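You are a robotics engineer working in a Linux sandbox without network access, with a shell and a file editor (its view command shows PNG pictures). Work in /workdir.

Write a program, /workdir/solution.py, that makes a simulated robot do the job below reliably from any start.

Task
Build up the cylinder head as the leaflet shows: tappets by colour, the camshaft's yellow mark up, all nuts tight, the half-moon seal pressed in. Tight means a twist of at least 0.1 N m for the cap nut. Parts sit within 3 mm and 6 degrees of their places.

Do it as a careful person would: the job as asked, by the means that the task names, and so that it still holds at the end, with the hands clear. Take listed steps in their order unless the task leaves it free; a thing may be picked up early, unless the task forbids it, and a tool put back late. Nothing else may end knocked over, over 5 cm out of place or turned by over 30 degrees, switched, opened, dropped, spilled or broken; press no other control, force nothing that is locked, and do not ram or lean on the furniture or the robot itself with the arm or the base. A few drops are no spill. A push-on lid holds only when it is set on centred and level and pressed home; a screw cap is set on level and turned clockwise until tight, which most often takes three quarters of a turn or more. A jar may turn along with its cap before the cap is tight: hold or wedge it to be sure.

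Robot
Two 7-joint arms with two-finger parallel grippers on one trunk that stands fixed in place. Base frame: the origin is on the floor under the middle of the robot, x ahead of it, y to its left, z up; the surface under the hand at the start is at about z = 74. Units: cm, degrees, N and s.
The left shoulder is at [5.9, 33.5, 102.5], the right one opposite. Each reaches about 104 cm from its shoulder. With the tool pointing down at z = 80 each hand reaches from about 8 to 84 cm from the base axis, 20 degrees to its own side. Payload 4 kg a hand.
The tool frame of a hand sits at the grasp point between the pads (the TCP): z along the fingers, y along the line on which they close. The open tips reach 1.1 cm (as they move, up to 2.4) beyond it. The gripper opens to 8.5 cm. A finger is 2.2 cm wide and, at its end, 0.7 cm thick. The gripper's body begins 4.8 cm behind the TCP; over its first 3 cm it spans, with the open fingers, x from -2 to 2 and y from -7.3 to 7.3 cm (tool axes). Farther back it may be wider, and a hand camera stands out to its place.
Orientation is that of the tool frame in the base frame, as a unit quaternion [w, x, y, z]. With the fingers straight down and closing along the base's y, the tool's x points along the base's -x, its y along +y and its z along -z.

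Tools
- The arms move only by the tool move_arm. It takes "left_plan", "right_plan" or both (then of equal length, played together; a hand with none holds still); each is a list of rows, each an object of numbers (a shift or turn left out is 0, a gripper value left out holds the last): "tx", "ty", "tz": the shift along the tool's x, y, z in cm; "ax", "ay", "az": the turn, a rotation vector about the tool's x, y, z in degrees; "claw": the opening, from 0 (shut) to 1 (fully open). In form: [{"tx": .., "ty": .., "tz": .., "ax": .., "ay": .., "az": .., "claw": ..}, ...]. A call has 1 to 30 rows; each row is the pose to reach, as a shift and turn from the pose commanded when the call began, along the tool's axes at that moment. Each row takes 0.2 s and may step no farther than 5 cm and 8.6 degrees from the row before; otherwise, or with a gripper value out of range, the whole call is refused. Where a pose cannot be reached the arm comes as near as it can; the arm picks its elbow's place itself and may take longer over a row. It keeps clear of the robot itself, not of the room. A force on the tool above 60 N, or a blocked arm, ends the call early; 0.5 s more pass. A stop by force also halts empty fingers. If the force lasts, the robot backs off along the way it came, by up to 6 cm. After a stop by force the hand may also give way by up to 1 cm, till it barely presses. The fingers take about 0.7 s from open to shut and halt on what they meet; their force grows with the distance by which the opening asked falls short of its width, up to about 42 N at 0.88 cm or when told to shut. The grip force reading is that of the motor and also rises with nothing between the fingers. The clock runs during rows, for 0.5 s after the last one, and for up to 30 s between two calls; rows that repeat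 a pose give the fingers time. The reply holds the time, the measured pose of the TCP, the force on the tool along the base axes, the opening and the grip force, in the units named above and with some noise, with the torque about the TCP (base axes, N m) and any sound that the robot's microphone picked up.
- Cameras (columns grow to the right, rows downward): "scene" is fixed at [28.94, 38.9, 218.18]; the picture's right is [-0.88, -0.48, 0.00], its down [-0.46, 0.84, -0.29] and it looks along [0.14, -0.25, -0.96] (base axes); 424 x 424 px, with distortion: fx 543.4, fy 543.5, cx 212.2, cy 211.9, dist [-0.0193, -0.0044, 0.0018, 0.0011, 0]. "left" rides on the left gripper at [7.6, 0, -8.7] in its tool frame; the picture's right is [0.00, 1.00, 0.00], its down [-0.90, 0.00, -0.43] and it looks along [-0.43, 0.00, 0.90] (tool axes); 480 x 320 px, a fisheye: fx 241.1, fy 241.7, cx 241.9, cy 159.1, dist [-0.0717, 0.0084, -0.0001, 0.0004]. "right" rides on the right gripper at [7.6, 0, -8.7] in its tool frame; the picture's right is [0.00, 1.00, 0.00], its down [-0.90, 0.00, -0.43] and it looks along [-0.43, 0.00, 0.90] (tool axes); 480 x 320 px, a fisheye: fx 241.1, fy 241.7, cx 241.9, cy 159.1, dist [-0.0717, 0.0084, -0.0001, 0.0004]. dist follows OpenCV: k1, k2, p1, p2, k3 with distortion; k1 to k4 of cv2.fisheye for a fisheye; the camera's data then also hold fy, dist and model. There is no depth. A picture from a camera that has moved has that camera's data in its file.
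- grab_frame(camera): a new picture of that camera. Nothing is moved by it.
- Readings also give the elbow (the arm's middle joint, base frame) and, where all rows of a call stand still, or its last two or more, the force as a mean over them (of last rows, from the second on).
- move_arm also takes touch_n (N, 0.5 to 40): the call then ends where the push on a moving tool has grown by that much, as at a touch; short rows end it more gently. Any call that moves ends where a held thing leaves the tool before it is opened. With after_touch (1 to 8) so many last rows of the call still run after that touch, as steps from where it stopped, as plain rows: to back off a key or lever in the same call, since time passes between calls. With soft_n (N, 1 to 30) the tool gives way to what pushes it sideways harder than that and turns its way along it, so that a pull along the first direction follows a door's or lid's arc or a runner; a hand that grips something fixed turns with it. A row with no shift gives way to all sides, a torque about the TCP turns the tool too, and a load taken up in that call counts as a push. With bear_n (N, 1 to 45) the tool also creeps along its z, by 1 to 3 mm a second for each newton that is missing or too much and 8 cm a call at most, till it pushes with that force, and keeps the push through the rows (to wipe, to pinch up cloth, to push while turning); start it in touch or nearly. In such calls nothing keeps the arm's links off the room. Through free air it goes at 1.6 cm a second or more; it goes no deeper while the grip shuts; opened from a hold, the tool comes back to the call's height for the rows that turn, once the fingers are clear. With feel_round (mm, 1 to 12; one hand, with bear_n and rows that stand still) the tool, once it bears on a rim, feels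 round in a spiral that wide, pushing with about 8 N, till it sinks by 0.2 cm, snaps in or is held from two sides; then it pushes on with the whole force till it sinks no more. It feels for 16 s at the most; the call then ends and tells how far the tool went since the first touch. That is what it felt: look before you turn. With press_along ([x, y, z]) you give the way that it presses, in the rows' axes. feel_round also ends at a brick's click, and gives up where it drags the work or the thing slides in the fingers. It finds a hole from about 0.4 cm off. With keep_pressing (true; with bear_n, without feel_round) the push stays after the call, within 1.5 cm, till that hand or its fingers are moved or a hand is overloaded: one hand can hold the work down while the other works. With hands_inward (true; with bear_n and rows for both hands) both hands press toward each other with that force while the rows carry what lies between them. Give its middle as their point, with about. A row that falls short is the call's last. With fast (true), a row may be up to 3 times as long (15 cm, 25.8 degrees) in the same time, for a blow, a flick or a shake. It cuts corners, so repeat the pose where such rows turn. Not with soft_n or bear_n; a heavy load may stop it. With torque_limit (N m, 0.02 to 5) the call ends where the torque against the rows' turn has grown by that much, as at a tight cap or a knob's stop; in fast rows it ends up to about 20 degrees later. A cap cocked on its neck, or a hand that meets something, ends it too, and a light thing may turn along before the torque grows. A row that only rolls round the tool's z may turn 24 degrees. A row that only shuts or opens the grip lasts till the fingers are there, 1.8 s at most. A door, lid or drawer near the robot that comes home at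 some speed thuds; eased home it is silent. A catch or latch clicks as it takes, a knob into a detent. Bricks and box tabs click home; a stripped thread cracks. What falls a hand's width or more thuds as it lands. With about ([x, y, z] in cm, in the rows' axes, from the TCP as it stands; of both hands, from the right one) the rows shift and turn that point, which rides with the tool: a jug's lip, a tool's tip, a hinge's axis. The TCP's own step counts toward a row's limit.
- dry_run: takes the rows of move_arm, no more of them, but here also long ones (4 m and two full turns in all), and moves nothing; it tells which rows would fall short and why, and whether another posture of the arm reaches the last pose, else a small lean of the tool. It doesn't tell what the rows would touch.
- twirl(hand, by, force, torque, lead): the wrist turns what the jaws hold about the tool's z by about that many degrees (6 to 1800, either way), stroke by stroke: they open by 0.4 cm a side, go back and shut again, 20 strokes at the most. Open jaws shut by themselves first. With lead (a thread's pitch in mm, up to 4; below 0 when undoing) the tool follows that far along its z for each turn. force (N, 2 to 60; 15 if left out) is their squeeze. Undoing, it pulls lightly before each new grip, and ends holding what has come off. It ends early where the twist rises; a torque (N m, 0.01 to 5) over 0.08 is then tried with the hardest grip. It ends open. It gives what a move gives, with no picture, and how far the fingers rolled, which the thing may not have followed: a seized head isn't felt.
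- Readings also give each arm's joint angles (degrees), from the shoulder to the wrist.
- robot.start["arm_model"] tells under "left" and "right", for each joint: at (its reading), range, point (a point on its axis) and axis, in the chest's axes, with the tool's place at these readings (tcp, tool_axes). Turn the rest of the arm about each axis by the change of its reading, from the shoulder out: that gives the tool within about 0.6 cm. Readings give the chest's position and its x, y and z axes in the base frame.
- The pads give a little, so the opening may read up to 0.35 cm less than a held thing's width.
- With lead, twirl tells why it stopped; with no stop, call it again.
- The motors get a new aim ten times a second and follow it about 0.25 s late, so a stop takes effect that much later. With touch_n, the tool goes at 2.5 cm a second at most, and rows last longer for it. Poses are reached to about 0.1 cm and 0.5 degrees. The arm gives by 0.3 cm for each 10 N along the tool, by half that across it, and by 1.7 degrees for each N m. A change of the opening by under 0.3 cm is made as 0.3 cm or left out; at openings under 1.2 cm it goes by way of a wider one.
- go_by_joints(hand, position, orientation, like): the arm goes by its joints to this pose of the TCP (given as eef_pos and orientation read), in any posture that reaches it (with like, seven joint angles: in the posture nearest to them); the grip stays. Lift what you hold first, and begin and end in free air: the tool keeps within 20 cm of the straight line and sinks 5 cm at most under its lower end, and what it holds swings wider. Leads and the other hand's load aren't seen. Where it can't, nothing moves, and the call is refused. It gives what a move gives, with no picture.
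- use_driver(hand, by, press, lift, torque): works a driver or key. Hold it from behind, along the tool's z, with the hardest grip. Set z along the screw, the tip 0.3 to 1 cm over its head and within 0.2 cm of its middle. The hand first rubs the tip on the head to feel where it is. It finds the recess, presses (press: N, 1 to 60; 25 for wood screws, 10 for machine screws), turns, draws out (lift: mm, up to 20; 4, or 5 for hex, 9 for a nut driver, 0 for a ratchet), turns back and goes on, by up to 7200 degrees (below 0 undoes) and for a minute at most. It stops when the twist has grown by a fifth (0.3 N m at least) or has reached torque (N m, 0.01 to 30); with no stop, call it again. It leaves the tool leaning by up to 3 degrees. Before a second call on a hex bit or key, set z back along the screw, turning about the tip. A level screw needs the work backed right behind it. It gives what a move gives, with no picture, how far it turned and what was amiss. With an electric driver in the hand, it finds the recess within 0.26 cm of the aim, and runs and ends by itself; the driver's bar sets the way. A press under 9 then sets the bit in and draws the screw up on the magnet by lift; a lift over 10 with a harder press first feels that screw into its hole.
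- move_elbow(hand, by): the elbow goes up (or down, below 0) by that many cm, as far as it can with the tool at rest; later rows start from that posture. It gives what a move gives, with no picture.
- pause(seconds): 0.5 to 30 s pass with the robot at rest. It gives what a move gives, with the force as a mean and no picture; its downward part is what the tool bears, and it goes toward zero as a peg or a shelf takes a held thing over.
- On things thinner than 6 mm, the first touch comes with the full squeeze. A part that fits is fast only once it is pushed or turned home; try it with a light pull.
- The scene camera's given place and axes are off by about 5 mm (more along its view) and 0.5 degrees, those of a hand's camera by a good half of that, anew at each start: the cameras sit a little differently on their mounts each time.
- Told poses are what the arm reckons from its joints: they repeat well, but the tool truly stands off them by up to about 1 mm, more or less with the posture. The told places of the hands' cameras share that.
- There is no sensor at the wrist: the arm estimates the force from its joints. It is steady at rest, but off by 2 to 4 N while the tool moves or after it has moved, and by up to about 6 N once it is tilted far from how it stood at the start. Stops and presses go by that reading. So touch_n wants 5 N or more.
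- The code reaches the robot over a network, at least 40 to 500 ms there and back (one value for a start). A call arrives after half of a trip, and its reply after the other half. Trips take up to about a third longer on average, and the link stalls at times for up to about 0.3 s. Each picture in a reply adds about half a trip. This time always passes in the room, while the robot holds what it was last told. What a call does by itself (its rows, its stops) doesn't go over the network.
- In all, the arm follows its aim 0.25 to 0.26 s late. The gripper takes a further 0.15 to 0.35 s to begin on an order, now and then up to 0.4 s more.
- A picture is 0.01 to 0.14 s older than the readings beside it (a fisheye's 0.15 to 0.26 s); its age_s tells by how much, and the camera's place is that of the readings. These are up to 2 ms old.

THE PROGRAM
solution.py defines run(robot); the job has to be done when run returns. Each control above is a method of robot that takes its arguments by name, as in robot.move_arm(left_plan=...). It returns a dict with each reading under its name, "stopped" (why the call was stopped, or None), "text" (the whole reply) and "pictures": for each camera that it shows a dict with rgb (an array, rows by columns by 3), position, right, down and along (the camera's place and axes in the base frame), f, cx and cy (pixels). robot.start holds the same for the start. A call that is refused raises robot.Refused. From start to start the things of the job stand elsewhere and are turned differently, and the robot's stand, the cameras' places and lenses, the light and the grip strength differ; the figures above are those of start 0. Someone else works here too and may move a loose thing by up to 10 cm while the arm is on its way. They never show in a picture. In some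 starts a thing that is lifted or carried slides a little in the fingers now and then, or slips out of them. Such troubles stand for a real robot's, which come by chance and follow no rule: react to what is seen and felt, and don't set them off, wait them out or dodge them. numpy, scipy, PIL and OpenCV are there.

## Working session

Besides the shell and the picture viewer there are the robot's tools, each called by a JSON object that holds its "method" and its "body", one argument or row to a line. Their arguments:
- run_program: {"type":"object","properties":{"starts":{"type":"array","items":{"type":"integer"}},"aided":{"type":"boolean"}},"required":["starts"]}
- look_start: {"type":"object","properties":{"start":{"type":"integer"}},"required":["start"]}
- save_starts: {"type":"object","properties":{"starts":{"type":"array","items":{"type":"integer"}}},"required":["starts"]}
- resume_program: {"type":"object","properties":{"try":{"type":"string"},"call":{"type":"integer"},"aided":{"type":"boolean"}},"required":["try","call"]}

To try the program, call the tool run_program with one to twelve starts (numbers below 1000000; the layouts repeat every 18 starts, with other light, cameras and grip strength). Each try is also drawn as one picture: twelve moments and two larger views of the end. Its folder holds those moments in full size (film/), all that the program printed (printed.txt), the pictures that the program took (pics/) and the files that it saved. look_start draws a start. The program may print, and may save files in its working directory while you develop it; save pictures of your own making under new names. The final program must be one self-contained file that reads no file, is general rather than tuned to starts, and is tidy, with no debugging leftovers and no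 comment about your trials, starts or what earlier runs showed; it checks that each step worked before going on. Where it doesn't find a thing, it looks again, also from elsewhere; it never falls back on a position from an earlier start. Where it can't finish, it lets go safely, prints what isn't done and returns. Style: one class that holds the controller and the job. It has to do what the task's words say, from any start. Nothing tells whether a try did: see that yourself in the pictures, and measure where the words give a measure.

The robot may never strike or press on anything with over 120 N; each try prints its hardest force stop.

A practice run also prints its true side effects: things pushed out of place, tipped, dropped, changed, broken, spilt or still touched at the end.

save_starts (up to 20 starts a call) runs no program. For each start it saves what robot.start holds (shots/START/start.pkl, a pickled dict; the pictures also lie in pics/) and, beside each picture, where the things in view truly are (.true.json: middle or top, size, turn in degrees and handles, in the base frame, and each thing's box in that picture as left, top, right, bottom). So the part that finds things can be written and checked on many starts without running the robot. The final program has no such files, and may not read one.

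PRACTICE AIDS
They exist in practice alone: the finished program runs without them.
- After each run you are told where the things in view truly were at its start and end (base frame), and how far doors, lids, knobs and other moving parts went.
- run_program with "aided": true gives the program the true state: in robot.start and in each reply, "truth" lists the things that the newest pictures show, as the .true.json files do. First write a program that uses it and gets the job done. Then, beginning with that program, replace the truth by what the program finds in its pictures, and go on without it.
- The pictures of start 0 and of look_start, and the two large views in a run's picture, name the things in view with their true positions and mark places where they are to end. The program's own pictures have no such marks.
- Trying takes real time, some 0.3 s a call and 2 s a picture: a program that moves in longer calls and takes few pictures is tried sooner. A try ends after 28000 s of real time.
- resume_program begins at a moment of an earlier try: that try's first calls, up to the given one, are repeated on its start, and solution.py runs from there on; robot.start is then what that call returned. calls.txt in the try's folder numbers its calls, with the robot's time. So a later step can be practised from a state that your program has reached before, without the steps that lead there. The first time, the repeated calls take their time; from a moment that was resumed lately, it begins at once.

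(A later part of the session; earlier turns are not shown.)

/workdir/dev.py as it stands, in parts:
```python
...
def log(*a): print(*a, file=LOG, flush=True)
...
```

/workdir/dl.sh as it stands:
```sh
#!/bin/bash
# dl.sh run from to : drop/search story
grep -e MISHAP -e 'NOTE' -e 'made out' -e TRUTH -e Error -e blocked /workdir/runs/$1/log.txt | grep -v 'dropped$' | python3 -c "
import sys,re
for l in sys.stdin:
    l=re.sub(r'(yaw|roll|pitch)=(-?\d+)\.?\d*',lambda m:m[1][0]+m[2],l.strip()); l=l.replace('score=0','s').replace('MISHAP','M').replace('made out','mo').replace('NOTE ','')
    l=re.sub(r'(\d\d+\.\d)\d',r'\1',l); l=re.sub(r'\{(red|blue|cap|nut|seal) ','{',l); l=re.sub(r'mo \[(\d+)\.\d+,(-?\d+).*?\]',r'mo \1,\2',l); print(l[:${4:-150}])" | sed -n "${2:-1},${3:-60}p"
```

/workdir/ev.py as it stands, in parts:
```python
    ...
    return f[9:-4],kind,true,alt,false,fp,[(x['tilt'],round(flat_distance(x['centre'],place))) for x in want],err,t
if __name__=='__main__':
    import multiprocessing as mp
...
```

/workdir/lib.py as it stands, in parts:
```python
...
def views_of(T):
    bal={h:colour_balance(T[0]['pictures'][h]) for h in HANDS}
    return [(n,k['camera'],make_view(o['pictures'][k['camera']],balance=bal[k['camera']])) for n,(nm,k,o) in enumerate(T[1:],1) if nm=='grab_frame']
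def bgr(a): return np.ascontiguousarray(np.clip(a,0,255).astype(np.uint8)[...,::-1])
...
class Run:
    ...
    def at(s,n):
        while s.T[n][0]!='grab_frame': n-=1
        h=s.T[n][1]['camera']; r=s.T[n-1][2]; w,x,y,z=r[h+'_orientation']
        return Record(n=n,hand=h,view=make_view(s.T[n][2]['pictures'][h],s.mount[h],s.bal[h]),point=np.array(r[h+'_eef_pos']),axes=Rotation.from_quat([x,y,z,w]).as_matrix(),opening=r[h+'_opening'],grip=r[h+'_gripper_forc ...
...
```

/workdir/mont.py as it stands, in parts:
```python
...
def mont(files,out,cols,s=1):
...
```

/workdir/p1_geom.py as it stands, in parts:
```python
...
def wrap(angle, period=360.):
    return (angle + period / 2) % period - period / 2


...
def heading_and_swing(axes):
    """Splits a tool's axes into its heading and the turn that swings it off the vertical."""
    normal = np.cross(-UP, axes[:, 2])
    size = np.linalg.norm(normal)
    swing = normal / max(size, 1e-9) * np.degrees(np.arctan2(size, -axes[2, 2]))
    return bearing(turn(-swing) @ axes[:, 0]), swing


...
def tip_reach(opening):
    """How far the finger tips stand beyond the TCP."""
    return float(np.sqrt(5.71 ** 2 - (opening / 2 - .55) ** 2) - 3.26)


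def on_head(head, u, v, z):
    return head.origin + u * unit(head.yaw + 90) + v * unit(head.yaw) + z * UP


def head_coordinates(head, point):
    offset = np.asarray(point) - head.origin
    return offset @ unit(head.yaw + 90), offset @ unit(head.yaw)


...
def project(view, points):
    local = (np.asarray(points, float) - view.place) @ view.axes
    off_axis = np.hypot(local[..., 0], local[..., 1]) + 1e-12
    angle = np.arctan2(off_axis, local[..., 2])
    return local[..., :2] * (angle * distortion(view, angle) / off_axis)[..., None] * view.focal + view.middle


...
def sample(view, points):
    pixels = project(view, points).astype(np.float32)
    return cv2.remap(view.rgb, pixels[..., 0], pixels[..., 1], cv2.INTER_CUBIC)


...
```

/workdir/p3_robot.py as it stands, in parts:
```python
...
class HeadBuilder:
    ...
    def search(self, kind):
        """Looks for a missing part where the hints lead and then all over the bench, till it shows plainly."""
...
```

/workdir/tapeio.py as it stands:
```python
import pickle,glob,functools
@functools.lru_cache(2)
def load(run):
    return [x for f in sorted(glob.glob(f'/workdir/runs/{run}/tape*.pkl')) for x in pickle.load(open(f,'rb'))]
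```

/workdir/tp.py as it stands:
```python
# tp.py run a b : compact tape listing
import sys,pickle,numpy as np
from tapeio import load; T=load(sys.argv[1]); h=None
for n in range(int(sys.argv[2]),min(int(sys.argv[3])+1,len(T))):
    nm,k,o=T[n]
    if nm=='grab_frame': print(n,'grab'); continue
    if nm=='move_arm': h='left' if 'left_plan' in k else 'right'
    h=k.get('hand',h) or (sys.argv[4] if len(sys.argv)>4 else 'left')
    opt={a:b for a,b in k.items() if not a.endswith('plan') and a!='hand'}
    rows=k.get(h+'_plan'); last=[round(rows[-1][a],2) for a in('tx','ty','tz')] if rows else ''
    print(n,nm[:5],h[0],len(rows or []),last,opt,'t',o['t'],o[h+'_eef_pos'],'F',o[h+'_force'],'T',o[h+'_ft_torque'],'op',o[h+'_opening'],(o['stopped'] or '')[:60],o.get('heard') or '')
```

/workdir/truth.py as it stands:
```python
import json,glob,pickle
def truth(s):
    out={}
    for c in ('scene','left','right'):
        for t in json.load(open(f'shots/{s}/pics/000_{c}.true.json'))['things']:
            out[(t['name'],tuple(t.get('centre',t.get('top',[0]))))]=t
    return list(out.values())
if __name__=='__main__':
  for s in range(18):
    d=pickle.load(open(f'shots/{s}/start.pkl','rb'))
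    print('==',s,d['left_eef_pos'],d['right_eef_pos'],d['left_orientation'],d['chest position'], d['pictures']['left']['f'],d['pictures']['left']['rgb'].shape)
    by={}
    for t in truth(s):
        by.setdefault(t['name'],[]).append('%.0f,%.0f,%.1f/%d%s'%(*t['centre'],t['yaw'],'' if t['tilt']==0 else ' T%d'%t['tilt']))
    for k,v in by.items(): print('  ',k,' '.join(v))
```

```bash
cd /workdir; cat p2b_parts.py | sed -n 1,142p; cat > a.py <<'E'
from lib import *
ims=[]
for r in ('017_start16','017_start5','017_start6','017_start9','017_start11','017_start7'):
    R=Run(r); L=R.log.split('\n'); k=next(i for i,l in enumerate(L) if 'seal touch' in l)
    n=[int(re.search(r'#(\d+)',l)[1]) for l in L[:k] if ' hold ' in l or 'HOLD' in l][-1]-1
    off=[l for l in L[:k] if ' in [' in l][-2:]
    f=R.at(n); h=f.head; top=f.point[2]-tip_reach(3.7)+.65
    print(r,n,round(h.yaw,1),np.round(head_coordinates(h,f.point),2),round(top,2),round(wrap(heading_and_swing(f.axes)[0]-h.yaw),1),f.opening,[o.strip() for o in off])
    row=[]
    for z in (84.2,top):
        u,v=np.meshgrid(np.arange(-14.1,-17.1,-.02),np.arange(-4,4,.02),indexing='ij')
        im=bgr(sample(f.view,on_head(h,u[...,None],v[...,None],z))*1.3)
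        for du in ((-.4,.4) if z==84.2 else (-.8,-.4,.4,.8)): im[int(75-du*50),::4]=(0,255,0)
        for dv in (-1.5,1.5): im[::4,int(200+dv*50)]=(0,255,0)
        row.append(im)
    ims.append(np.vstack(row))
mont(ims,'v/m.png',3,1)
E
python3 a.py
```

```text
# ---------------------------------------------------------------- loose parts

def disc(plan, diameter):
    return cv2.getStructuringElement(cv2.MORPH_ELLIPSE, (int(diameter * plan.scale) | 1,) * 2)


def closed(plan, image, diameter):
    return cv2.morphologyEx(image.astype(np.float32), cv2.MORPH_CLOSE, disc(plan, diameter))


def spot_caps(view, plan):
    """Caps show as two black holes in a bright bar."""
    light = strength(plan.rgb, "light")
    holes = [b.point for b in blobs(plan, light < .55 * closed(plan, light, 1.5) - 12, .12, 1.3) if b.length < 1.7]
    found = []
    for a, b in combinations(holes, 2):
        if abs(flat_distance(a, b) - 2 * STUD_V) < .45:
            yaw = bearing(b - a)
            along = np.linspace(a, b, 9)[2:-2]
            left, bar, right = (np.median(strength(sample(view, along[None] + side * unit(yaw + 90)), "light"))
                                for side in (-1.45, 0, 1.45))
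            if bar > 1.25 * max(left, right) or bar > 1.6 * min(left, right) and bar > 1.05 * max(left, right):
                found.append(Record(point=(a + b) / 2, yaw=yaw))
    return found


def spot(view, plan, kind):
    """What looks like a part of this kind in a plan view, each with its point and yaw."""
    if kind == "cap":
        return spot_caps(view, plan)
    if kind == "nut":
        mask = closed(plan, colour_mask(plan.rgb, "brass"), 1.1) > .5
        return [b for b in blobs(plan, mask, 1.2, 5.5) if b.width > 1.1 and b.length < 3.6]
    if kind == "seal":
        return [b for b in blobs(plan, colour_mask(plan.rgb, "orange"), 2.5, 12) if b.length < 5.5]
    if kind == "camshaft":
        return [b for b in blobs(plan, colour_mask(plan.rgb, "yellow"), .35, 3.5) if b.length < 4.5]
    return [b for b in blobs(plan, colour_mask(plan.rgb, kind), 2, 6) if b.length < 1.5 * b.width]


def measure_tappet(view, part):
    top = fit_circle(view, part.point, DISC_RADIUS[part.kind], part.kind)
    size = top.radius / DISC_RADIUS[part.kind]
    if top.support > .7 and abs(size - 1) < .15 and top.contrast > 8:
        return Record(point=top.point, yaw=part.yaw, size=size)


def measure_hole(view, point, kind):
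    """Fits the black hole of a cap or nut that lies within a centimetre of this point."""
    plan = plan_view(view, point, 1.9, 20)
    light = strength(plan.rgb, "light")
    depth = gaussian_filter(closed(plan, light, 1.3) - light, 4)
    pits = (depth == cv2.dilate(depth, disc(plan, .6))) & (np.linalg.norm(plan.points - point, axis=2) < 1.1)
    holes = [fit_circle(view, pit, HOLE_RADIUS[kind], "dark") for pit in plan.points[pits][np.argsort(-depth[pits])[:3]]]
    holes = [hole for hole in holes if hole.support > .7 and abs(hole.radius - HOLE_RADIUS[kind]) < .1 and hole.contrast > 8]
    return max(holes, key=lambda hole: hole.support + hole.contrast / 200, default=None)


def measure_cap(view, part):
    holes = [measure_hole(view, part.point + side * STUD_V * unit(part.yaw), "cap") for side in (-1, 1)]
    if all(holes):
        a, b = (hole.point for hole in holes)
        size = flat_distance(a, b) / (2 * STUD_V)
        if abs(size - 1) < .1:
            return Record(point=(a + b) / 2, yaw=bearing(b - a), size=size)


def measure_nut(view, part):
    """The yaw is that of a corner of the hexagon."""
    hole = measure_hole(view, part.point, "nut")
    if hole:
        angles = np.arange(0, 360, 5)
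        ring = np.array([[hole.point + radius * unit(a) for a in angles] for radius in (.74, .8, .86, .92)])
        wave = strength(sample(view, ring), "light").sum(0) @ np.exp(6j * np.radians(angles))
        return Record(point=hole.point, yaw=np.degrees(np.angle(wave)) / 6, size=hole.radius / HOLE_RADIUS["nut"])


def edge_offsets(view, points, way, colour, reach=.5):
    """How far from each point, along `way`, a colour ends, and how sharply."""
    steps = np.linspace(-reach, reach, 21)
    index, fall = steepest_falls(strength(sample(view, np.asarray(points)[:, None] + steps[:, None] * way), colour))
    return np.interp(index, np.arange(len(steps)), steps), fall


def measure_held_nut(view, part):
    """Between the fingers a nut's hole shows badly, so this goes by its top's far corner and its flange's near edge."""
    toward = unit(part.yaw + 60 * round(wrap(bearing(view.place - part.point) - part.yaw) / 60))
    sideways = np.outer((-.15, 0, .15), np.cross(UP, toward))
    far, far_fall = edge_offsets(view, part.point - .71 * toward + sideways, -toward, "brass")
    near, near_fall = edge_offsets(view, part.point + .87 * toward - 1.35 * UP + sideways, toward, "brass")
    if min(np.median(far_fall), np.median(near_fall)) > 1:
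        far, near = np.median(far), np.median(near)
        return Record(point=part.point + (near - far) / 2 * toward, yaw=part.yaw, size=1 + (near + far) / 2.4)


def measure_seal(view, part):
    """Goes by the long edge of the seal's top that is farther from the camera, as its belly shows on the near side."""
    length, width, _ = SIZE["seal"]
    point, yaw = part.point, part.yaw
    for reach in (1., .6, .3):
        along, across = unit(yaw), unit(yaw + 90)
        away = -across if (view.place - point) @ across > 0 else across
        stations = np.linspace(-1.3, 1.3, 9)
        offsets, fall = edge_offsets(view, point + width / 2 * away + np.outer(stations, along), away, "orange", reach)
        slope, shift = np.polyfit(stations, offsets, 1, w=fall.clip(.01))
        point, yaw = point + shift * away, yaw + np.degrees(np.arctan(slope)) * (away @ across)
        ends = [edge_offsets(view, [point + .65 * away + side * length / 2 * unit(yaw)], side * unit(yaw), "orange", reach)[0][0]
                for side in (-1, 1)]
        point = point + (ends[1] - ends[0]) / 2 * unit(yaw)
    size = 1 + sum(ends) / length
    if np.median(fall) > 1.5 and np.std(offsets) < .06 and abs(size - 1) < .12:
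        return Record(point=point, yaw=yaw, size=size)


def measure(view, part):
    """The exact place and yaw of a part that stands near its point, and how large it looks there; or None."""
    return {"cap": measure_cap, "nut": measure_nut, "seal": measure_seal}.get(part.kind, measure_tappet)(view, part)


def match_sights(sights, lowest, highest):
    """Points between two heights at which several views see a thing; sights are (view, thing seen)."""
    if len(sights) < 2:
        return []
    heights = np.arange(lowest, highest + .1, .25)
    tracks = np.array([slide_to_height(view, np.tile(seen.point, (len(heights), 1)), heights) for view, seen in sights])
    unused, found = np.ones(len(sights), bool), []
    while unused.sum() >= 2:
        gaps = np.linalg.norm(tracks[:, None] - tracks[None], axis=3)
        agreement = np.clip(1 - gaps / .7, 0, None) * (unused[:, None] & unused)[..., None]
        first, level = np.unravel_index(agreement.sum(1).argmax(), agreement.shape[1:])
        group = [sights[k] for k in np.flatnonzero(agreement[first, :, level])]
        unused &= gaps[first, :, level] > 1.1
        if len(group) < 2:
            break
        if max(flat_distance(a.place, b.place) for (a, _), (b, _) in combinations(group, 2)) > 6:
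            point = crossing([(view.place, seen.point) for view, seen in group])
            _, steepest = min(group, key=lambda sight: flat_distance(sight[0].place, point))
            if lowest < point[2] < highest:
                found.append(Record(point=point, yaw=steepest.yaw, votes=len(group)))
    return found
017_start16 661 -1.6 [-15.56   0.06] 85.81 89.8 3.84 ['#619 in [0.07,0.04,-0.01] [1.1,-2.3,1.9]', '#664 in [0.21,0.03,-0.0] [2.5,-1.0,7.3]']
017_start5 758 -14.1 [-15.67  -0.03] 85.73 90.1 3.76 ['#738 in [0.06,-0.03,-0.05] [1.6,0.3,4.3]', '#761 in [-0.01,0.04,0.15] [-1.4,0.2,0.7]']
017_start6 800 5.3 [-15.63   0.03] 85.68 90.2 3.8 ['#780 in [0.0,-0.06,-0.2] [-2.2,-3.7,0.4]', '#803 in [0.17,0.01,0.01] [4.2,0.8,1.2]']
017_start9 599 -10.2 [-15.68  -0.02] 85.72 89.8 3.8 ['#579 in [0.01,0.0,-0.05] [-0.7,1.0,0.1]', '#602 in [0.03,-0.03,-0.02] [-0.8,0.4,4.6]']
017_start11 634 -8.2 [-15.59  -0.03] 85.85 90.0 3.81 ['#637 in [0.01,0.03,0.32] [1.6,-0.9,0.6]', '#638 in [-0.02,-0.13,-0.09] [-0.4,-0.4,1.9]']
017_start7 536 2.7 [-15.56  -0.01] 85.84 90.2 3.79 ['#539 in [0.01,0.01,0.27] [-0.7,1.9,0.0]', '#540 in [0.23,-0.09,0.01] [-0.8,-0.1,0.8]']
```

View /workdir/v/m.png

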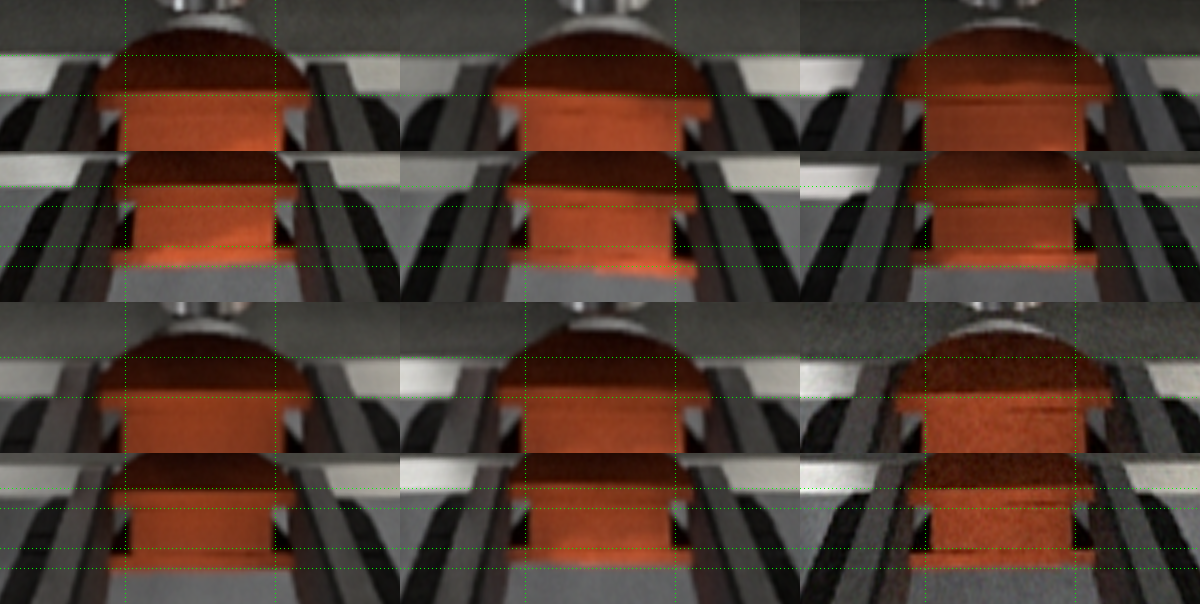

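```bash
cd /workdir; grep -h '"half-moon seal"' -A8 shots/0/pics/*scene.true.json | head -3 | cut -c1-300; grep -n -i -e camshaft -e 'NOTE met' runs/017_start12/log.txt | cut -c1-230 | head -12; ./dl.sh 017_start15 1 14 200
```

```text
3:parts {camshaft [25.84,9.45,75.95] yaw=88.5 pitch=1.5 score=0.44} {red [47.2,34.7,77.4] yaw=176.14} {red [54.07,39.63,77.4] yaw=64.54} {red [47.7,40.17,77.4] yaw=-179.73} {blue [64.32,13.89,76.6] yaw=50.14} {blue [67.16,32.64,76
71:[234-233 t311] approach [camshaft] RAISED Mishap('no grip was found for the camshaft')
72:[234-233 t311] fit [camshaft] RAISED Mishap('no grip was found for the camshaft')
73:      #234 MISHAP no grip was found for the camshaft
74:parts {cap [58.34,-3.59,76.0] yaw=82.1} {cap [30.79,-14.9,76.0] yaw=151.04} {cap [27.46,-33.91,76.0] yaw=151.52} {nut [43.69,-26.83,75.4] yaw=-158.23} {nut [40.99,-21.36,75.4] yaw=178.84} {nut [24.64,-22.26,75.4] yaw=66.62} {nu
75:hints {camshaft [25.84,9.45,75.95] yaw=88.5 pitch=1.5 score=0.44} {cap [43.62,-16.44,76.2] yaw=24.0}
76:[274-273 t360] approach [camshaft] RAISED Mishap('no grip was found for the camshaft')
77:[236-273 t360] fit [camshaft] RAISED Mishap('no grip was found for the camshaft')
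78:      #274 MISHAP no grip was found for the camshaft
79:parts {cap [58.34,-3.59,76.0] yaw=82.1} {cap [30.79,-14.9,76.0] yaw=151.04} {cap [27.46,-33.91,76.0] yaw=151.52} {nut [43.69,-26.83,75.4] yaw=-158.23} {nut [40.99,-21.36,75.4] yaw=178.84} {nut [24.64,-22.26,75.4] yaw=66.62} {nu
80:hints {camshaft [52.73,-5.32,75.95] yaw=265.5 pitch=1.5 score=0.37} {camshaft [25.84,9.45,75.95] yaw=88.5 pitch=1.5 score=0.44} {cap [43.62,-16.44,76.2] yaw=24.0}
81:[313-319 t428] examine_shaft [right,{camshaft [27.21,-8.82,75.95] yaw=266.14 roll=-12.0 pitch=1.5 score=0.28}] -> None
#305 seated cap 0.16
#325 mo 51,21 6 [{[51.1,21.1,86.0] y11 s.18},{[51.4,20.1,84.9] y17 r90 p5 s.15},{[50.8,22.0,84.9] y17 r-90 s.15}]
#325 M the bearing cap 3 is not in its place
#345 mo 51,21 6 [{[51.1,21.2,86.1] y14 s.21},{[59.1,14.8,84.8] y101 r90 s.15},{[51.3,21.3,84.0] y12 r-180 s.15}]
#365 mo 54,-7 6 [{[55.2,1.01,86.7] y11 r90 p5 s.14},{[54.9,1.75,88.1] y12 s.13},{[54.2,1.37,86.0] y19 r90 s.13}]
#385 mo 53,23 6 [{[51.1,21.2,86.0] y12 s.24},{[50.9,22.1,84.9] y10 r-90 s.19},{[51.1,21.2,84.0] y12 r180 s.19}]
#406 mo 35,18 6 [{[46.7,16.3,82.3] y103 r-90 s.19},{[47.2,14.8,86.9] y107 r-90 p5 s.19},{[48.2,14.5,87.8] y106 s.16}]
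#426 mo 58,3 6 [{[51.2,21.4,85.9] y15 s.17},{[51.2,21.4,83.9] y15 r-180 s.16},{[51.3,20.5,84.8] y13 r90 s.16}]
#446 mo 49,42 6 [{[44.7,30.9,76.0] y21 s.02},{[46.4,31.3,75.3] y15 s.02},{[45.4,31.1,73.4] y21 r-180 s.01}]
#466 mo 72,27 6 [{[51.5,21.3,86.1] y12 s.25},{[51.2,22.4,85.2] y11 r-90 s.22},{[73.2,15.7,76.7] y110 s.22}]
#486 mo 51,21 6 [{[51.1,21.1,86.1] y11 s.19},{[51.4,20.1,84.9] y17 r90 p5 s.17},{[50.9,22.0,84.9] y16 r-90 p5 s.17}]
#506 mo 39,-0 6 [{[48.0,9.18,87.3] y103 p8 s.17},{[48.9,9.81,86.2] y101 r90 s.17},{[27.7,3.49,75.2] y103 s.17}]
#528 mo 30,38 6 [{[25.2,27.1,75.4] y84 s.07},{[20.8,44.3,75.2] y9 s.04},{[19.7,45.1,76.0] y108 s.03}]
#549 mo 76,7 6 []
```

```bash
cd /workdir; cat p2c_shaft.py; python3 -c "
from lib import *
for s in (11,12):
  for t in truth(s):
    if 'cam' in t['name'] or 'seal' in t['name']: print(s,{k:v for k,v in t.items() if k!='box'})
" 2>&1 | cut -c1-220; grep fit_mount runs/017_start12/log.txt | cut -c1-200
```

```text
# ---------------------------------------------------------------- the camshaft

def shaft_axes(shaft):
    """Along the shaft toward its flange, level across it, and upward."""
    across = unit(shaft.yaw + 90)
    along = turn(-shaft.pitch * across) @ unit(shaft.yaw)
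    return along, across, np.cross(along, across)


def shaft_outline(view, shaft, shifts):
    """How plainly both edges of the bare shaft show, for each station along it and each shift sideways."""
    along, across, _ = shaft_axes(shaft)
    stations = shaft.point + SHAFT_BARE[:, None] * along
    normal = np.cross(along, shaft.point - view.place)
    normal /= np.linalg.norm(normal)
    offsets = np.arange(shifts[0] - 1.9, shifts[-1] + 1.9, .05)
    strip = np.log(np.clip(sample(view, stations[:, None] + offsets[:, None] * normal), 0, None) + 20)
    edges = np.linalg.norm(gaussian_filter1d(strip, 1.5, axis=1, order=1), axis=2)
    edges = edges / (edges + .06) * in_picture(view, stations)[:, None]
    left, right, far_left, far_right = (np.array([np.interp(shifts * (normal @ across) + d, offsets, row) for row in edges])
                                        for d in (-SHAFT_RADIUS, SHAFT_RADIUS, -1.6, 1.6))
    return np.sqrt(left * right) - .25 * (far_left + far_right)


def fit_shaft(views, shaft, reach):
    """The shaft moved sideways onto its outline in views from above, with a score for how plain that is."""
    shifts = np.arange(-reach, reach + .01, .025)
    share = (SHAFT_BARE - SHAFT_TIP) / (SHAFT_MARK - SHAFT_TIP)
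    at_tip, at_flange = np.indices((len(shifts),) * 2)
    picks = np.rint(at_tip[..., None] * (1 - share) + at_flange[..., None] * share).astype(int)
    outline = np.mean([shaft_outline(view, shaft, shifts) for view in views], axis=0)
    lines = gaussian_filter(outline[np.arange(len(share)), picks].mean(2), 1.5)
    best = np.unravel_index(lines.argmax(), lines.shape)
    slope, shift = np.polyfit([SHAFT_TIP, SHAFT_MARK], shifts[list(best)], 1)
    return changed(shaft, point=shaft.point + shift * unit(shaft.yaw + 90), yaw=shaft.yaw + np.degrees(slope), score=lines[best])


def fit_mark(views, shaft):
    """The roll of the yellow mark about the shaft's axis and its shift along it, or None if it isn't seen."""
    along, across, upward = shaft_axes(shaft)
    bar = [(u, w, FLANGE_RADIUS) for u in np.linspace(-.5, .5, 7) for w in np.linspace(-.35, .35, 5)]
    bar += [(-.55, w, r) for r in np.linspace(1.3, 2.2, 3) for w in np.linspace(-.35, .35, 5)]
    bar = np.array(bar) @ [along, across, upward]
    roll, shift = 0., 0.
    for rolls, shifts in ((np.arange(-108, 109, 6), np.arange(-1.5, 1.6, .25)), (np.arange(-9, 9.1, .5), np.arange(-.4, .41, .025))):
        rolled = np.array([bar @ turn((roll + r) * along).T for r in rolls])
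        points = shaft.point + rolled[:, None] + (SHAFT_MARK + shift + shifts)[:, None, None] * along
        points = points.reshape(-1, len(bar), 3)
        yellow = 0
        for view in views:
            rgb = sample(view, points)
            yellow = yellow + (np.clip(strength(rgb, "yellow") / np.maximum(rgb[..., 0], 60) - .2, 0, 1) * in_picture(view, points)).mean(1)
        yellow = gaussian_filter(yellow.reshape(len(rolls), len(shifts)), 1.)
        i, j = np.unravel_index(yellow.argmax(), yellow.shape)
        roll, shift = roll + rolls[i], shift + shifts[j]
    return Record(roll=roll, shift=shift, score=yellow[i, j] / len(views)) if yellow[i, j] > .08 else None


def shaft_from_mark(views, mark):
    """The camshaft's rough pose from its yellow mark, by trying each direction for it, on its rest and on the bench."""
    views = sorted((v for v in views if in_picture(v, mark, 10, True)), key=lambda v: np.linalg.norm(v.place - mark))[:6]
    best = Record(score=0.)
    for (flange_z, pitch), yaw in product(((REST_Z, 0.), (TABLE_Z + 2.3, 1.5)), np.arange(0, 360, 1.5)):
        reach = np.sqrt(max(2.8 ** 2 - (mark[2] - flange_z) ** 2, 0))
        if reach > 0 and views:
            shaft, shifts = new_part("camshaft", None, yaw, pitch=pitch), np.arange(-reach, reach, .1)
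            lines = [maximum_filter1d(shaft_outline(view, changed(shaft, point=at_height(mark, flange_z) - SHAFT_MARK * shaft_axes(shaft)[0]),
                                                    shifts).mean(0), 3) for view in views]
            scores = np.sort(lines, axis=0)[-3:].mean(0)
            if scores.max() > best.score:
                along, across, _ = shaft_axes(shaft)
                best = changed(shaft, point=at_height(mark, flange_z) - SHAFT_MARK * along + shifts[scores.argmax()] * across, score=scores.max())
    return best
11 {'name': 'camshaft', 'centre': [38.9, -23.6, 75.9], 'size': [32.0, 4.8, 4.8], 'yaw': -89.0, 'tilt': 8, 'foot_top_z': [72.7, 79.1]}
12 {'name': 'camshaft', 'centre': [25.8, 7.7, 75.9], 'size': [32.0, 4.8, 4.8], 'yaw': -92.0, 'tilt': 8, 'foot_top_z': [72.7, 79.1]}
[42-41 t49] fit_mount [] -> [[-0.23,0.04,0.14,-0.08,0.08,0.01],{origin=[47.8,2.08,0.0] yaw=-4.59},0.21]
[80-79 t95] fit_mount [] -> [[-0.16,0.09,0.55,-0.14,0.34,-0.01],{origin=[47.77,2.05,0.0] yaw=-4.67},0.12]
```

```bash
cd /workdir; grep -m1 '^parts' runs/017_start17/log.txt | sed 's/ yaw=[-0-9.]*//g' | cut -c1-700; grep -m1 '^hints' runs/017_start17/log.txt; grep -e '\] fit ' -e '\] pick' runs/017_start17/log.txt | cut -c1-150| head -12; ./dl.sh 017_start17 1 60 110 | grep -v '\[\]$' | awk '{ if ($0 ~ /s\.(2|3|4|5)/ || $0 ~ / M /) print }'; python3 tp.py 017_start17 133 137 | cut -c1-170
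```

```text
parts {camshaft [47.98,7.01,77.4] score=0.41} {red [65.07,32.98,77.4]} {red [58.09,36.7,76.6]} {red [70.47,47.0,76.6]} {blue [64.16,27.42,77.4]} {blue [77.13,17.92,76.6]} {blue [71.33,31.8,77.4]} {cap [76.3,-4.95,76.0]} {cap [74.28,-32.06,76.0]} {cap [67.97,-19.44,76.0]} {nut [62.77,-29.89,75.4]} {nut [48.73,-16.81,75.4]} {nut [38.52,-16.73,75.4]} {nut [54.01,-20.75,75.4]} {nut [40.85,-24.29,75.4]} {nut [60.7,-20.88,75.4]} {seal [68.41,-40.85,75.8]}
hints {nut [101.43,56.03,76.2] yaw=146.18} {nut [110.31,58.12,76.2] yaw=79.28} {nut [72.6,52.27,76.2] yaw=157.41}
[79-86 t121] pick [{left {red [70.49,46.9,76.6] yaw=117.73} grip(-105,w2.7,c0.00) room=3.52 score=1.2 direct=False}] -> None
[98-105 t159] pick [{right {red [45.12,-21.11,76.6] yaw=108.72} grip(-90,w2.7,c0.00) room=2.5 score=1.2 direct=True}] -> None
[75-119 t179] fit [red tappet in bore 1] -> None
[125-132 t200] pick [{left {blue [71.36,31.74,77.4] yaw=151.11} grip(-149,w3.0,c0.00) room=3.79 score=1.2 direct=False}] -> None
[120-135 t213] fit [blue tappet in bore 2] RAISED Mishap('the blue has slipped out of the fingers')
[528-535 t958] pick [{left {blue [64.15,27.31,77.4] yaw=96.72} grip(-105,w3.0,c0.00) room=1.26 score=1.2 direct=False}] -> None
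[935-942 t1716] pick [{right {blue [45.09,-21.03,76.6] yaw=-174.35} grip(-165,w3.0,c0.00) room=2.61 score=1.2 direct=True}] -> None
[138-956 t1736] fit [blue tappet in bore 2] -> None
[961-963 t1746] pick [{left {red [58.12,36.64,76.6] yaw=98.24} grip(-90,w2.7,c0.00) room=2.83 score=1.19 direct=True}] RAISED Mishap('the red is not u
[957-963 t1746] fit [red tappet in bore 5] RAISED Mishap('the red is not under the fingers')
[1005-1012 t1828] pick [{left {red [56.34,45.36,76.6] yaw=1.38 score=0.58} grip(15,w2.7,c0.00) room=5.64 score=1.19 direct=True}] -> None
[966-1027 t1856] fit [red tappet in bore 5] -> None
#136 M the blue has slipped out of the fingers
#303 mo 48,12 6 [{[63.2,2.71,81.8] y1 r180 s.2},{[62.3,8.03,85.7] y115 r90 s.17},{[62.2,6.53,86.6] y29 r90 s.1
#709 mo 48,12 6 [{[63.3,2.71,81.8] y-0 r180 s.2},{[63.7,1.51,83.3] y17 r90 s.18},{[62.3,7.99,85.7] y116 r90 s.
#964 M the red is not under the fingers
#984 mo 58,36 6 [{[56.3,45.3,76.6] y-9 s.55},{[64.2,23.0,76.1] y76 r90 s.14},{[56.0,46.4,75.3] y-164 r90 s.14}
#1004 mo 56,45 6 [{[56.3,45.3,76.6] y1 s.58},{[56.3,45.3,74.0] y22 r180 s.19},{[54.9,45.6,75.3] y-110 r90 s.09
#1190 mo 48,12 6 [{[63.2,2.75,81.8] y-2 r-180 s.2},{[63.8,1.71,83.3] y22 r90 s.19},{[62.3,6.58,87.1] y27 r90 s
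133 move_ l 8 [-0.01, 0.0, -11.01] {} t 202.7 [71.32, 31.8, 90.14] F [-0.9, -0.5, -2.8] T [-0.16, -0.2, -0.2] op 2.99  
134 move_ l 23 [-27.58, 52.15, 1.29] {'fast': False} t 212.1 [44.92, -21.0, 89.03] F [0.6, -0.9, -1.6] T [-0.02, 0.1, -0.25] op 2.99  
135 move_ l 3 [0.04, -0.03, 5.76] {} t 213.3 [45.01, -21.03, 83.29] F [-1.0, -0.3, -0.6] T [-0.07, -0.1, -0.13] op 0.36  
136 move_ l 1 [0.0, 0.0, 0.0] {} t 214.5 [45.03, -21.0, 83.27] F [-2.1, 0.2, -0.2] T [-0.04, -0.33, -0.11] op 0.79  
137 move_ l 6 [-0.0, 0.0, -11.0] {} t 216.2 [45.02, -20.94, 94.27] F [-0.2, -1.1, -3.4] T [0.05, -0.01, -0.19] op 0.79  
```

```bash
cd /workdir; ./dl.sh 017_start17 2 3 200; cat > a.py <<'E'
from lib import *
import sys
def crops(r,ns,p,half=30,S=3.3):
    R=Run(r); ims=[]
    for n in ns:
        f=R.at(n); im=bgr(R.T[f.n][2]['pictures'][f.hand]['rgb']); c=project(f.view,np.array(p)[None])[0]
        im=cv2.getRectSubPix(im,(2*half,2*half),tuple(float(x) for x in c)); im=cv2.resize(im,None,fx=S,fy=S,interpolation=cv2.INTER_CUBIC); cv2.putText(im,str(f.n),(3,14),0,.5,(0,255,0)); ims.append(im)
    return ims
if __name__=='__main__':
    mont(crops('017_start17',range(140,158,3),(41.4,-23.6,75.4))+crops('017_start15',(304,309,312,315,318,324),(51.1,21.2,86),60,1.65),'v/m.png',6,1)
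E
cp a.py crop.py; python3 a.py; cat p2e_search.py
```

```text
#158 mo 45,-21 6 [{[53.2,-10.3,75.5] y171 r90 s.12},{[31.7,-24.1,74.0] y-19 r-180 s.09},{[41.1,-24.0,75.5] y-33 r90 s.09}]
#179 mo 42,-26 6 [{[30.7,-32.2,74.0] y5 r-180 s.1},{[32.9,-19.4,74.0] y-7 r-180 s.1},{[32.0,-22.8,73.5] y11 r180 s.09}]


# ---------------------------------------------------------------- parts that have been dropped or moved

# Scores of a wire frame from which a part may be there, and from which it surely is.
FAINT, PLAIN = .21, .26


def arc(radius, count, start=0., end=360., middle=0.):
    return [middle * unit(0) + radius * unit(a) for a in np.linspace(start, end, count, endpoint=abs(end - start) < 360)]


def prism(corners, low, high, solid=True):
    """A prism's edges in short pieces: middle, extent and the normals of the two faces. Without `solid`, a hole's rims."""
    corners = np.array(corners, float)
    sides = np.roll(corners, -1, axis=0) - corners
    normals = np.cross(sides, UP) / np.linalg.norm(sides, axis=1, keepdims=True)
    edges = [(corner + z * UP, side, normal if solid else face, face)
             for corner, side, normal in zip(corners, sides, normals) for z, face in ((low, -UP), (high, UP))]
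    if solid:
        edges += [(corner + low * UP, (high - low) * UP, a, b) for corner, a, b in zip(corners, normals, np.roll(normals, 1, axis=0))]
    pieces = []
    for start, extent, a, b in edges:
        count = int(np.linalg.norm(extent) / 1.1) + 1
        pieces += [(start + (k + .5) / count * extent, extent / count, a, b) for k in range(count)]
    return np.array(pieces)


def wire_frame(kind):
    """A small part's edges about its middle, and the places and normals of patches that show its colour or bare steel."""
    length, width, height = np.array(SIZE[kind]) / 2
    upright = turn([90, 0, 0]).T
    patches, bare = [(.45 * unit(a), normal) for a in (0, 120, 240) for normal in np.r_[np.eye(3), -np.eye(3)]], []
    if kind == "cap":
        side = [(length, 0, 0), (length, 2 * height, 0), (-length, 2 * height, 0), (-length, 0, 0)] + arc(SHAFT_RADIUS, 7, 180, 0)
        edges = [prism(np.array(side) - [0, height, 0], -width, width) @ upright]
        edges += [prism(arc(HOLE_RADIUS[kind], 6, middle=x), -height, height, False) for x in (-STUD_V, STUD_V)]
        patches = [(x * unit(0) + width * normal, normal) for x in (-3.3, -1.5, 1.5, 3.3) for normal in (UP, -UP, unit(90), unit(270))]
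    elif kind == "seal":
        edges = [prism(np.array(arc(length, 9, 180, 360)) + [0, height, 0], -width, width) @ upright]
    elif kind == "nut":
        body, flange = prism(arc(.8, 6), .2 - height, height), prism(arc(length, 12), -height, .2 - height)
        edges = [body[body[:, 3, 2] > -.5], flange[flange[:, 3, 2] < .5], prism(arc(HOLE_RADIUS[kind], 6), -height, height, False)]
    else:
        edges = [prism(arc(length + .02, 14), -height, height), prism(arc(DISC_RADIUS[kind] + .04, 8), -height, height, False)[1::2]]
        patches, bare = ([(.6 * unit(a) + height * face, face) for a in range(0, 360, 60)] for face in (UP, -UP))
    edges = np.concatenate(edges)
    lengthwise = np.abs(edges[:, 1, 0]) > .7
    return Record(kind=kind, edges=edges, weights=np.where(lengthwise & (kind == "cap"), .3, 1.).astype(np.float32),
                  patches=np.array(patches + bare), bare=np.arange(len(patches + bare)) >= len(patches))


def edge_map(view, kind, blur):
    """For each pixel: its edge's direction as cosine and sine of twice the angle, whether it has the part's colour, and whether none."""
    picture, light = np.log(view.rgb + 25), strength(view.rgb, "light")
    dx, dy = (gaussian_filter(picture, (.8, .8, 0), order) for order in ((0, 1, 0), (1, 0, 0)))
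    scale = cv2.dilate((dx ** 2 + dy ** 2).sum(2), np.ones((3, 3))) + .003
    grey = np.ptp(view.rgb, axis=2) < .22 * light + 5
    if kind == "cap":
        own = grey & (light > 1.1 * cv2.blur(light, (61, 61)))
    else:
        own = colour_mask(view.rgb * 1.5, {"nut": "brass", "seal": "orange"}.get(kind, kind))
    layers = [(dy ** 2 - dx ** 2).sum(2) / scale, -2 * (dx * dy).sum(2) / scale, own, grey]
    return changed(view, layers=gaussian_filter(np.dstack(layers).astype(np.float32), (blur, blur, 0)))


def local_projection(view, places):
    """How a view shows the space close around each of these places."""
    pixels = project(view, places)
    slopes = np.stack([project(view, places + step) - project(view, places - step) for step in np.eye(3) / 2], -1)
    toward = (view.place - places) / np.linalg.norm(view.place - places, axis=1, keepdims=True)
    return Record(layers=view.layers, pixels=pixels.T[..., None].astype(np.float32),
                  slopes=slopes.swapaxes(0, 1).astype(np.float32), toward=toward.astype(np.float32))


def likeness(seen, frame, axes):
    """How well one view shows a wire frame with these axes at each place of a local projection."""
    def layers_at(points):
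        return cv2.remap(seen.layers, *(seen.pixels + seen.slopes @ points.T), cv2.INTER_LINEAR)

    points, extents, first, second = (frame.edges @ axes.T).astype(np.float32).swapaxes(0, 1)
    a, b = seen.toward @ first.T > 0, seen.toward @ second.T > 0
    dx, dy = seen.slopes @ extents.T
    length, layers = np.hypot(dx, dy) + 1e-6, layers_at(points)
    creases = ((first * second).sum(1) < .7) | (frame.kind in TAPPETS) & (first[:, 2] > .6)
    shown = ((a != b) | a & creases) * frame.weights
    edges = (shown * (layers[..., 0] * (dx ** 2 - dy ** 2) + layers[..., 1] * 2 * dx * dy) / length).sum(1) / (shown * length).sum(1)
    points, normals = (frame.patches @ axes.T).astype(np.float32).swapaxes(0, 1)
    shown = np.clip(4 * seen.toward @ normals.T - .6, 0, 1) * (normals[:, 2] > (.5 if frame.kind == "cap" else -1))
    colours = layers_at(points)[:, np.arange(len(points)), 2 + frame.bare] - np.where(frame.bare, 1, .75)
    return edges + .3 * (shown * colours).sum(1) / np.maximum(shown.sum(1), 4)


def resting_attitudes(kind):
    """Yaw and roll of the ways in which a part can rest, but for those that look alike."""
    if kind == "cap":
        return list(product(range(0, 180, 6), (0,)))
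    upright = {"nut": (0, 20, 40), "seal": range(0, 180, 15)}.get(kind, (0,))
    return list(product(upright, (0, 180))) + list(product(range(0, 360, 15), (90,)))


def climb(maps, frame, middle, axes, steps, tilts=True):
    """Shifts and turns a wire frame in ever smaller steps till the views show it best."""
    nudges = np.array(list(product((0, -1, 1), repeat=3)))
    turns = [0 * UP, UP, -UP] + [unit(a) for a in range(0, 360 * tilts, 90)]
    size = np.linalg.norm(frame.edges[:, 0], axis=1).mean()
    for step in steps:
        for _ in range(8):
            seen = [local_projection(view, middle + step * nudges) for view in maps]
            options = [turn(np.degrees(step / size) * way) @ axes for way in turns]
            scores = np.array([sum(likeness(s, frame, option) for s in seen) / (len(seen) + .5) for option in options])
            i, j = np.unravel_index(scores.argmax(), scores.shape)
            axes, middle = options[i], middle + step * nudges[j]
            if i == j == 0:
                break
    return Record(middle=middle, axes=axes, score=float(scores.max()))


def posed(kind, fit):
    """The part in a fitted pose. A slight slant is taken for an error of the fit, and so is a slight height over the bench."""
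    along, _, top = fit.axes.T
    if kind not in ("cap", "seal") and abs(top[2]) < np.cos(np.radians(15)):
        along = unit(bearing(top) + 90)
    part = new_part(kind, np.zeros(3), bearing(along), pitch=np.degrees(np.arcsin(along[2])))
    _, across, upward = part_axes(part).T
    roll = np.degrees(np.arctan2(-top @ across, top @ upward))
    part.roll = roll if abs(wrap(roll, 90)) > (22 if kind == "nut" else 15) else 90 * round(roll / 90)
    part.pitch = part.pitch if abs(part.pitch) > (5 if kind == "cap" else 18) else 0.
    part.point = fit.middle - middle_of(part)
    for level in (TABLE_Z, FLOOR_Z):
        gap = fit.middle[2] - extent(part)[2] / 2 - level
        part.point[2] -= gap if abs(gap) < .35 else 0
    return changed(part, examined=True, score=fit.score)


def fit_wire_frame(views, kind, places, visible):
    """The likeliest poses of a part with its middle near one of the places, best first; `visible` tells which view shows which."""
    frame = wire_frame(kind)
    rough, fine = ([edge_map(view, kind, blur) for view in views] for blur in (2., .5))
    attitudes = [part_axes(new_part(kind, None, *attitude)) for attitude in resting_attitudes(kind)]
    scores = np.zeros((len(attitudes), len(places)))
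    for view, shown in zip(rough, visible):
        for chunk in np.array_split(np.flatnonzero(shown), shown.sum() // 2000 + 1) if shown.any() else ():
            seen = local_projection(view, places[chunk])
            scores[:, chunk] += [likeness(seen, frame, axes) + .2 for axes in attitudes]
    scores /= visible.sum(0) + .5
    fits = []
    for _ in range(12 if len(places) else 0):
        i, j = np.unravel_index(scores.argmax(), scores.shape)
        alike = [axes[:, 2] @ attitudes[i][:, 2] > .8 for axes in attitudes]
        scores[np.ix_(alike, np.linalg.norm(places - places[j], axis=1) < 1.5)] = -1
        shown = np.flatnonzero(visible[:, j])
        for roll in (0, 90, 180, 270) if kind == "cap" else (0,):
            fit = climb([rough[k] for k in shown], frame, places[j], attitudes[i] @ turn([roll, 0, 0]), (.2,), False)
            fits.append(posed(kind, climb([fine[k] for k in shown], frame, fit.middle, fit.axes, (.16, .08, .04))))
    return sorted(fits, key=lambda fit: -fit.score)


def how_plain(view, part):
    """How well a view shows a small part within a quarter of a centimetre of its pose."""
    places = middle_of(part) + [(x, y, 0) for x, y in product(np.linspace(-.24, .24, 13), repeat=2)]
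    return float(likeness(local_projection(edge_map(view, part.kind, .8), places), wire_frame(part.kind), part_axes(part)).max())
```

View /workdir/v/m.png

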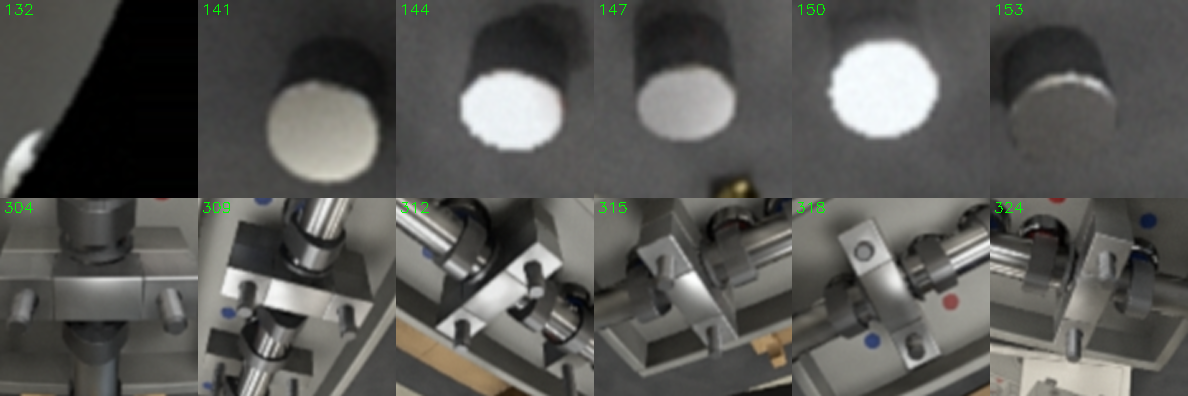

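```bash
cd /workdir; ./dl.sh 017_start5 6 60 125 | awk '{ if ($0 ~ /s\.(2|3|4|5)/ || $0 !~ / mo /) print }'; cat t8.py
```

```text
#483 mo 57,4 6 [{[57.4,4.69,86.1] y168 s.24},{[57.0,3.84,85.2] y166 r-90 s.22},{[57.4,5.7,85.2] y165 r90 s.2}]
#569 M the nut has slipped out of the fingers
#589 mo 52,-25 6 [{[57.5,-21.9,74.9] y-108 r90 s.44},{[58.8,-22.2,74.9] y68 r90 s.39},{[58.0,-22.2,75.4] y8 s.29}]
#610 mo 57,-21 6 [{[57.5,-21.9,74.9] y-107 r90 s.47},{[58.9,-22.4,74.9] y72 r90 s.35},{[58.0,-22.8,74.3] y-18 r90 s.28}]
#644 mo 57,-31 6 [{[57.0,-31.6,74.9] y2 r90 s.49},{[57.0,-30.2,74.9] y-179 r90 s.42},{[56.4,-30.8,74.3] y-92 r90 s.3}]
#654 M TROUBLE there is no free spot on the bench
#655 M TROUBLE there is no free spot on the bench
#779 M the seal did not go home
#799 mo 51,-18 6 [{[51.7,-17.5,84.6] y-169 r90 s.24},{[51.4,-18.2,85.0] y-178 s.22},{[51.7,-19.1,83.2] y12 r110 s.17}]
#819 mo 55,-14 6 [{[51.2,-18.5,84.9] y-13 s.24},{[51.2,-18.5,84.9] y166 s.24},{[51.7,-17.5,84.1] y176 r90 s.22}]
#840 mo 51,-18 6 [{[51.5,-18.3,85.2] y179 s.22},{[52.3,-19.0,84.2] y8 r90 s.2},{[50.1,-18.5,83.5] y-33 r90 s.19}]
#861 mo 50,-33 6 [{[51.6,-17.9,84.1] y172 r90 s.31},{[51.2,-18.5,85.5] y165 s.26},{[51.9,-19.6,84.8] y28 r90 s.22}]
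#880 mo 51,-17 6 [{[51.5,-18.3,85.2] y-179 s.21},{[51.4,-18.4,83.4] y179 r180 s.2}]
#900 mo 37,-9 6 [{[51.0,-18.5,84.9] y165 s.22},{[51.1,-17.7,84.1] y165 r90 s.19},{[49.5,-15.2,84.8] y30 r180 s.11}]
#920 mo 51,-18 6 [{[51.5,-17.9,84.3] y166 r90 s.26},{[51.4,-18.6,85.0] y165 s.25},{[52.5,-19.0,84.1] y9 r90 s.18}]
#961 mo 74,-18 6 [{[51.5,-17.6,83.8] y-174 r65 s.24},{[51.6,-18.7,84.9] y159 s.21},{[50.9,-18.4,83.1] y126 r180 s.21}]
#980 mo 51,-17 6 [{[51.6,-17.5,83.3] y148 r90 s.26},{[51.4,-18.6,85.0] y166 s.25},{[51.5,-18.2,84.9] y0 s.21}]
[780-1102 t1889] fit [half-moon seal] RAISED TimeoutError('budget')
if time.time() - s.t0 > BUDGET + 1500 * (TWIRL > 500): raise TimeoutError('budget')
TimeoutError: budget
if time.time() - s.t0 > BUDGET + 1500 * (TWIRL > 500): raise TimeoutError('budget')
TimeoutError: budget
# replay the survey of tapes with the current build; compare the camshaft with the truth
import sys,os
from truth import truth
src=open('/workdir/solution.py').read(); RUNS=sys.argv[1:]; TR={r:truth(int(r.split('start')[1])%18) for r in RUNS}
os.makedirs('/tmp/rp',exist_ok=True); os.chdir('/tmp/rp'); exec(src)
LOG=open('log.txt','w')
class R: Refused=RuntimeError
for r in RUNS:
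    import glob
    T=pickle.load(open(sorted(glob.glob(f'/workdir/runs/{r}/tape*.pkl'))[0],'rb')); PX=Proxy(R(),T,10**9); j=HeadBuilder(PX); t=time.time(); j.survey()
    c=[t for t in TR[r] if t['name']=='camshaft'][0]
    print(r,[fmt(p) for p in j.listed('camshaft')],fmt(np.array(c['centre'])+2.15*unit(c['yaw']+180)),c['yaw']+180,{k:len(j.listed(k)) for k in SIZE},len(j.hints),'%.0fs'%(time.time()-t))
```

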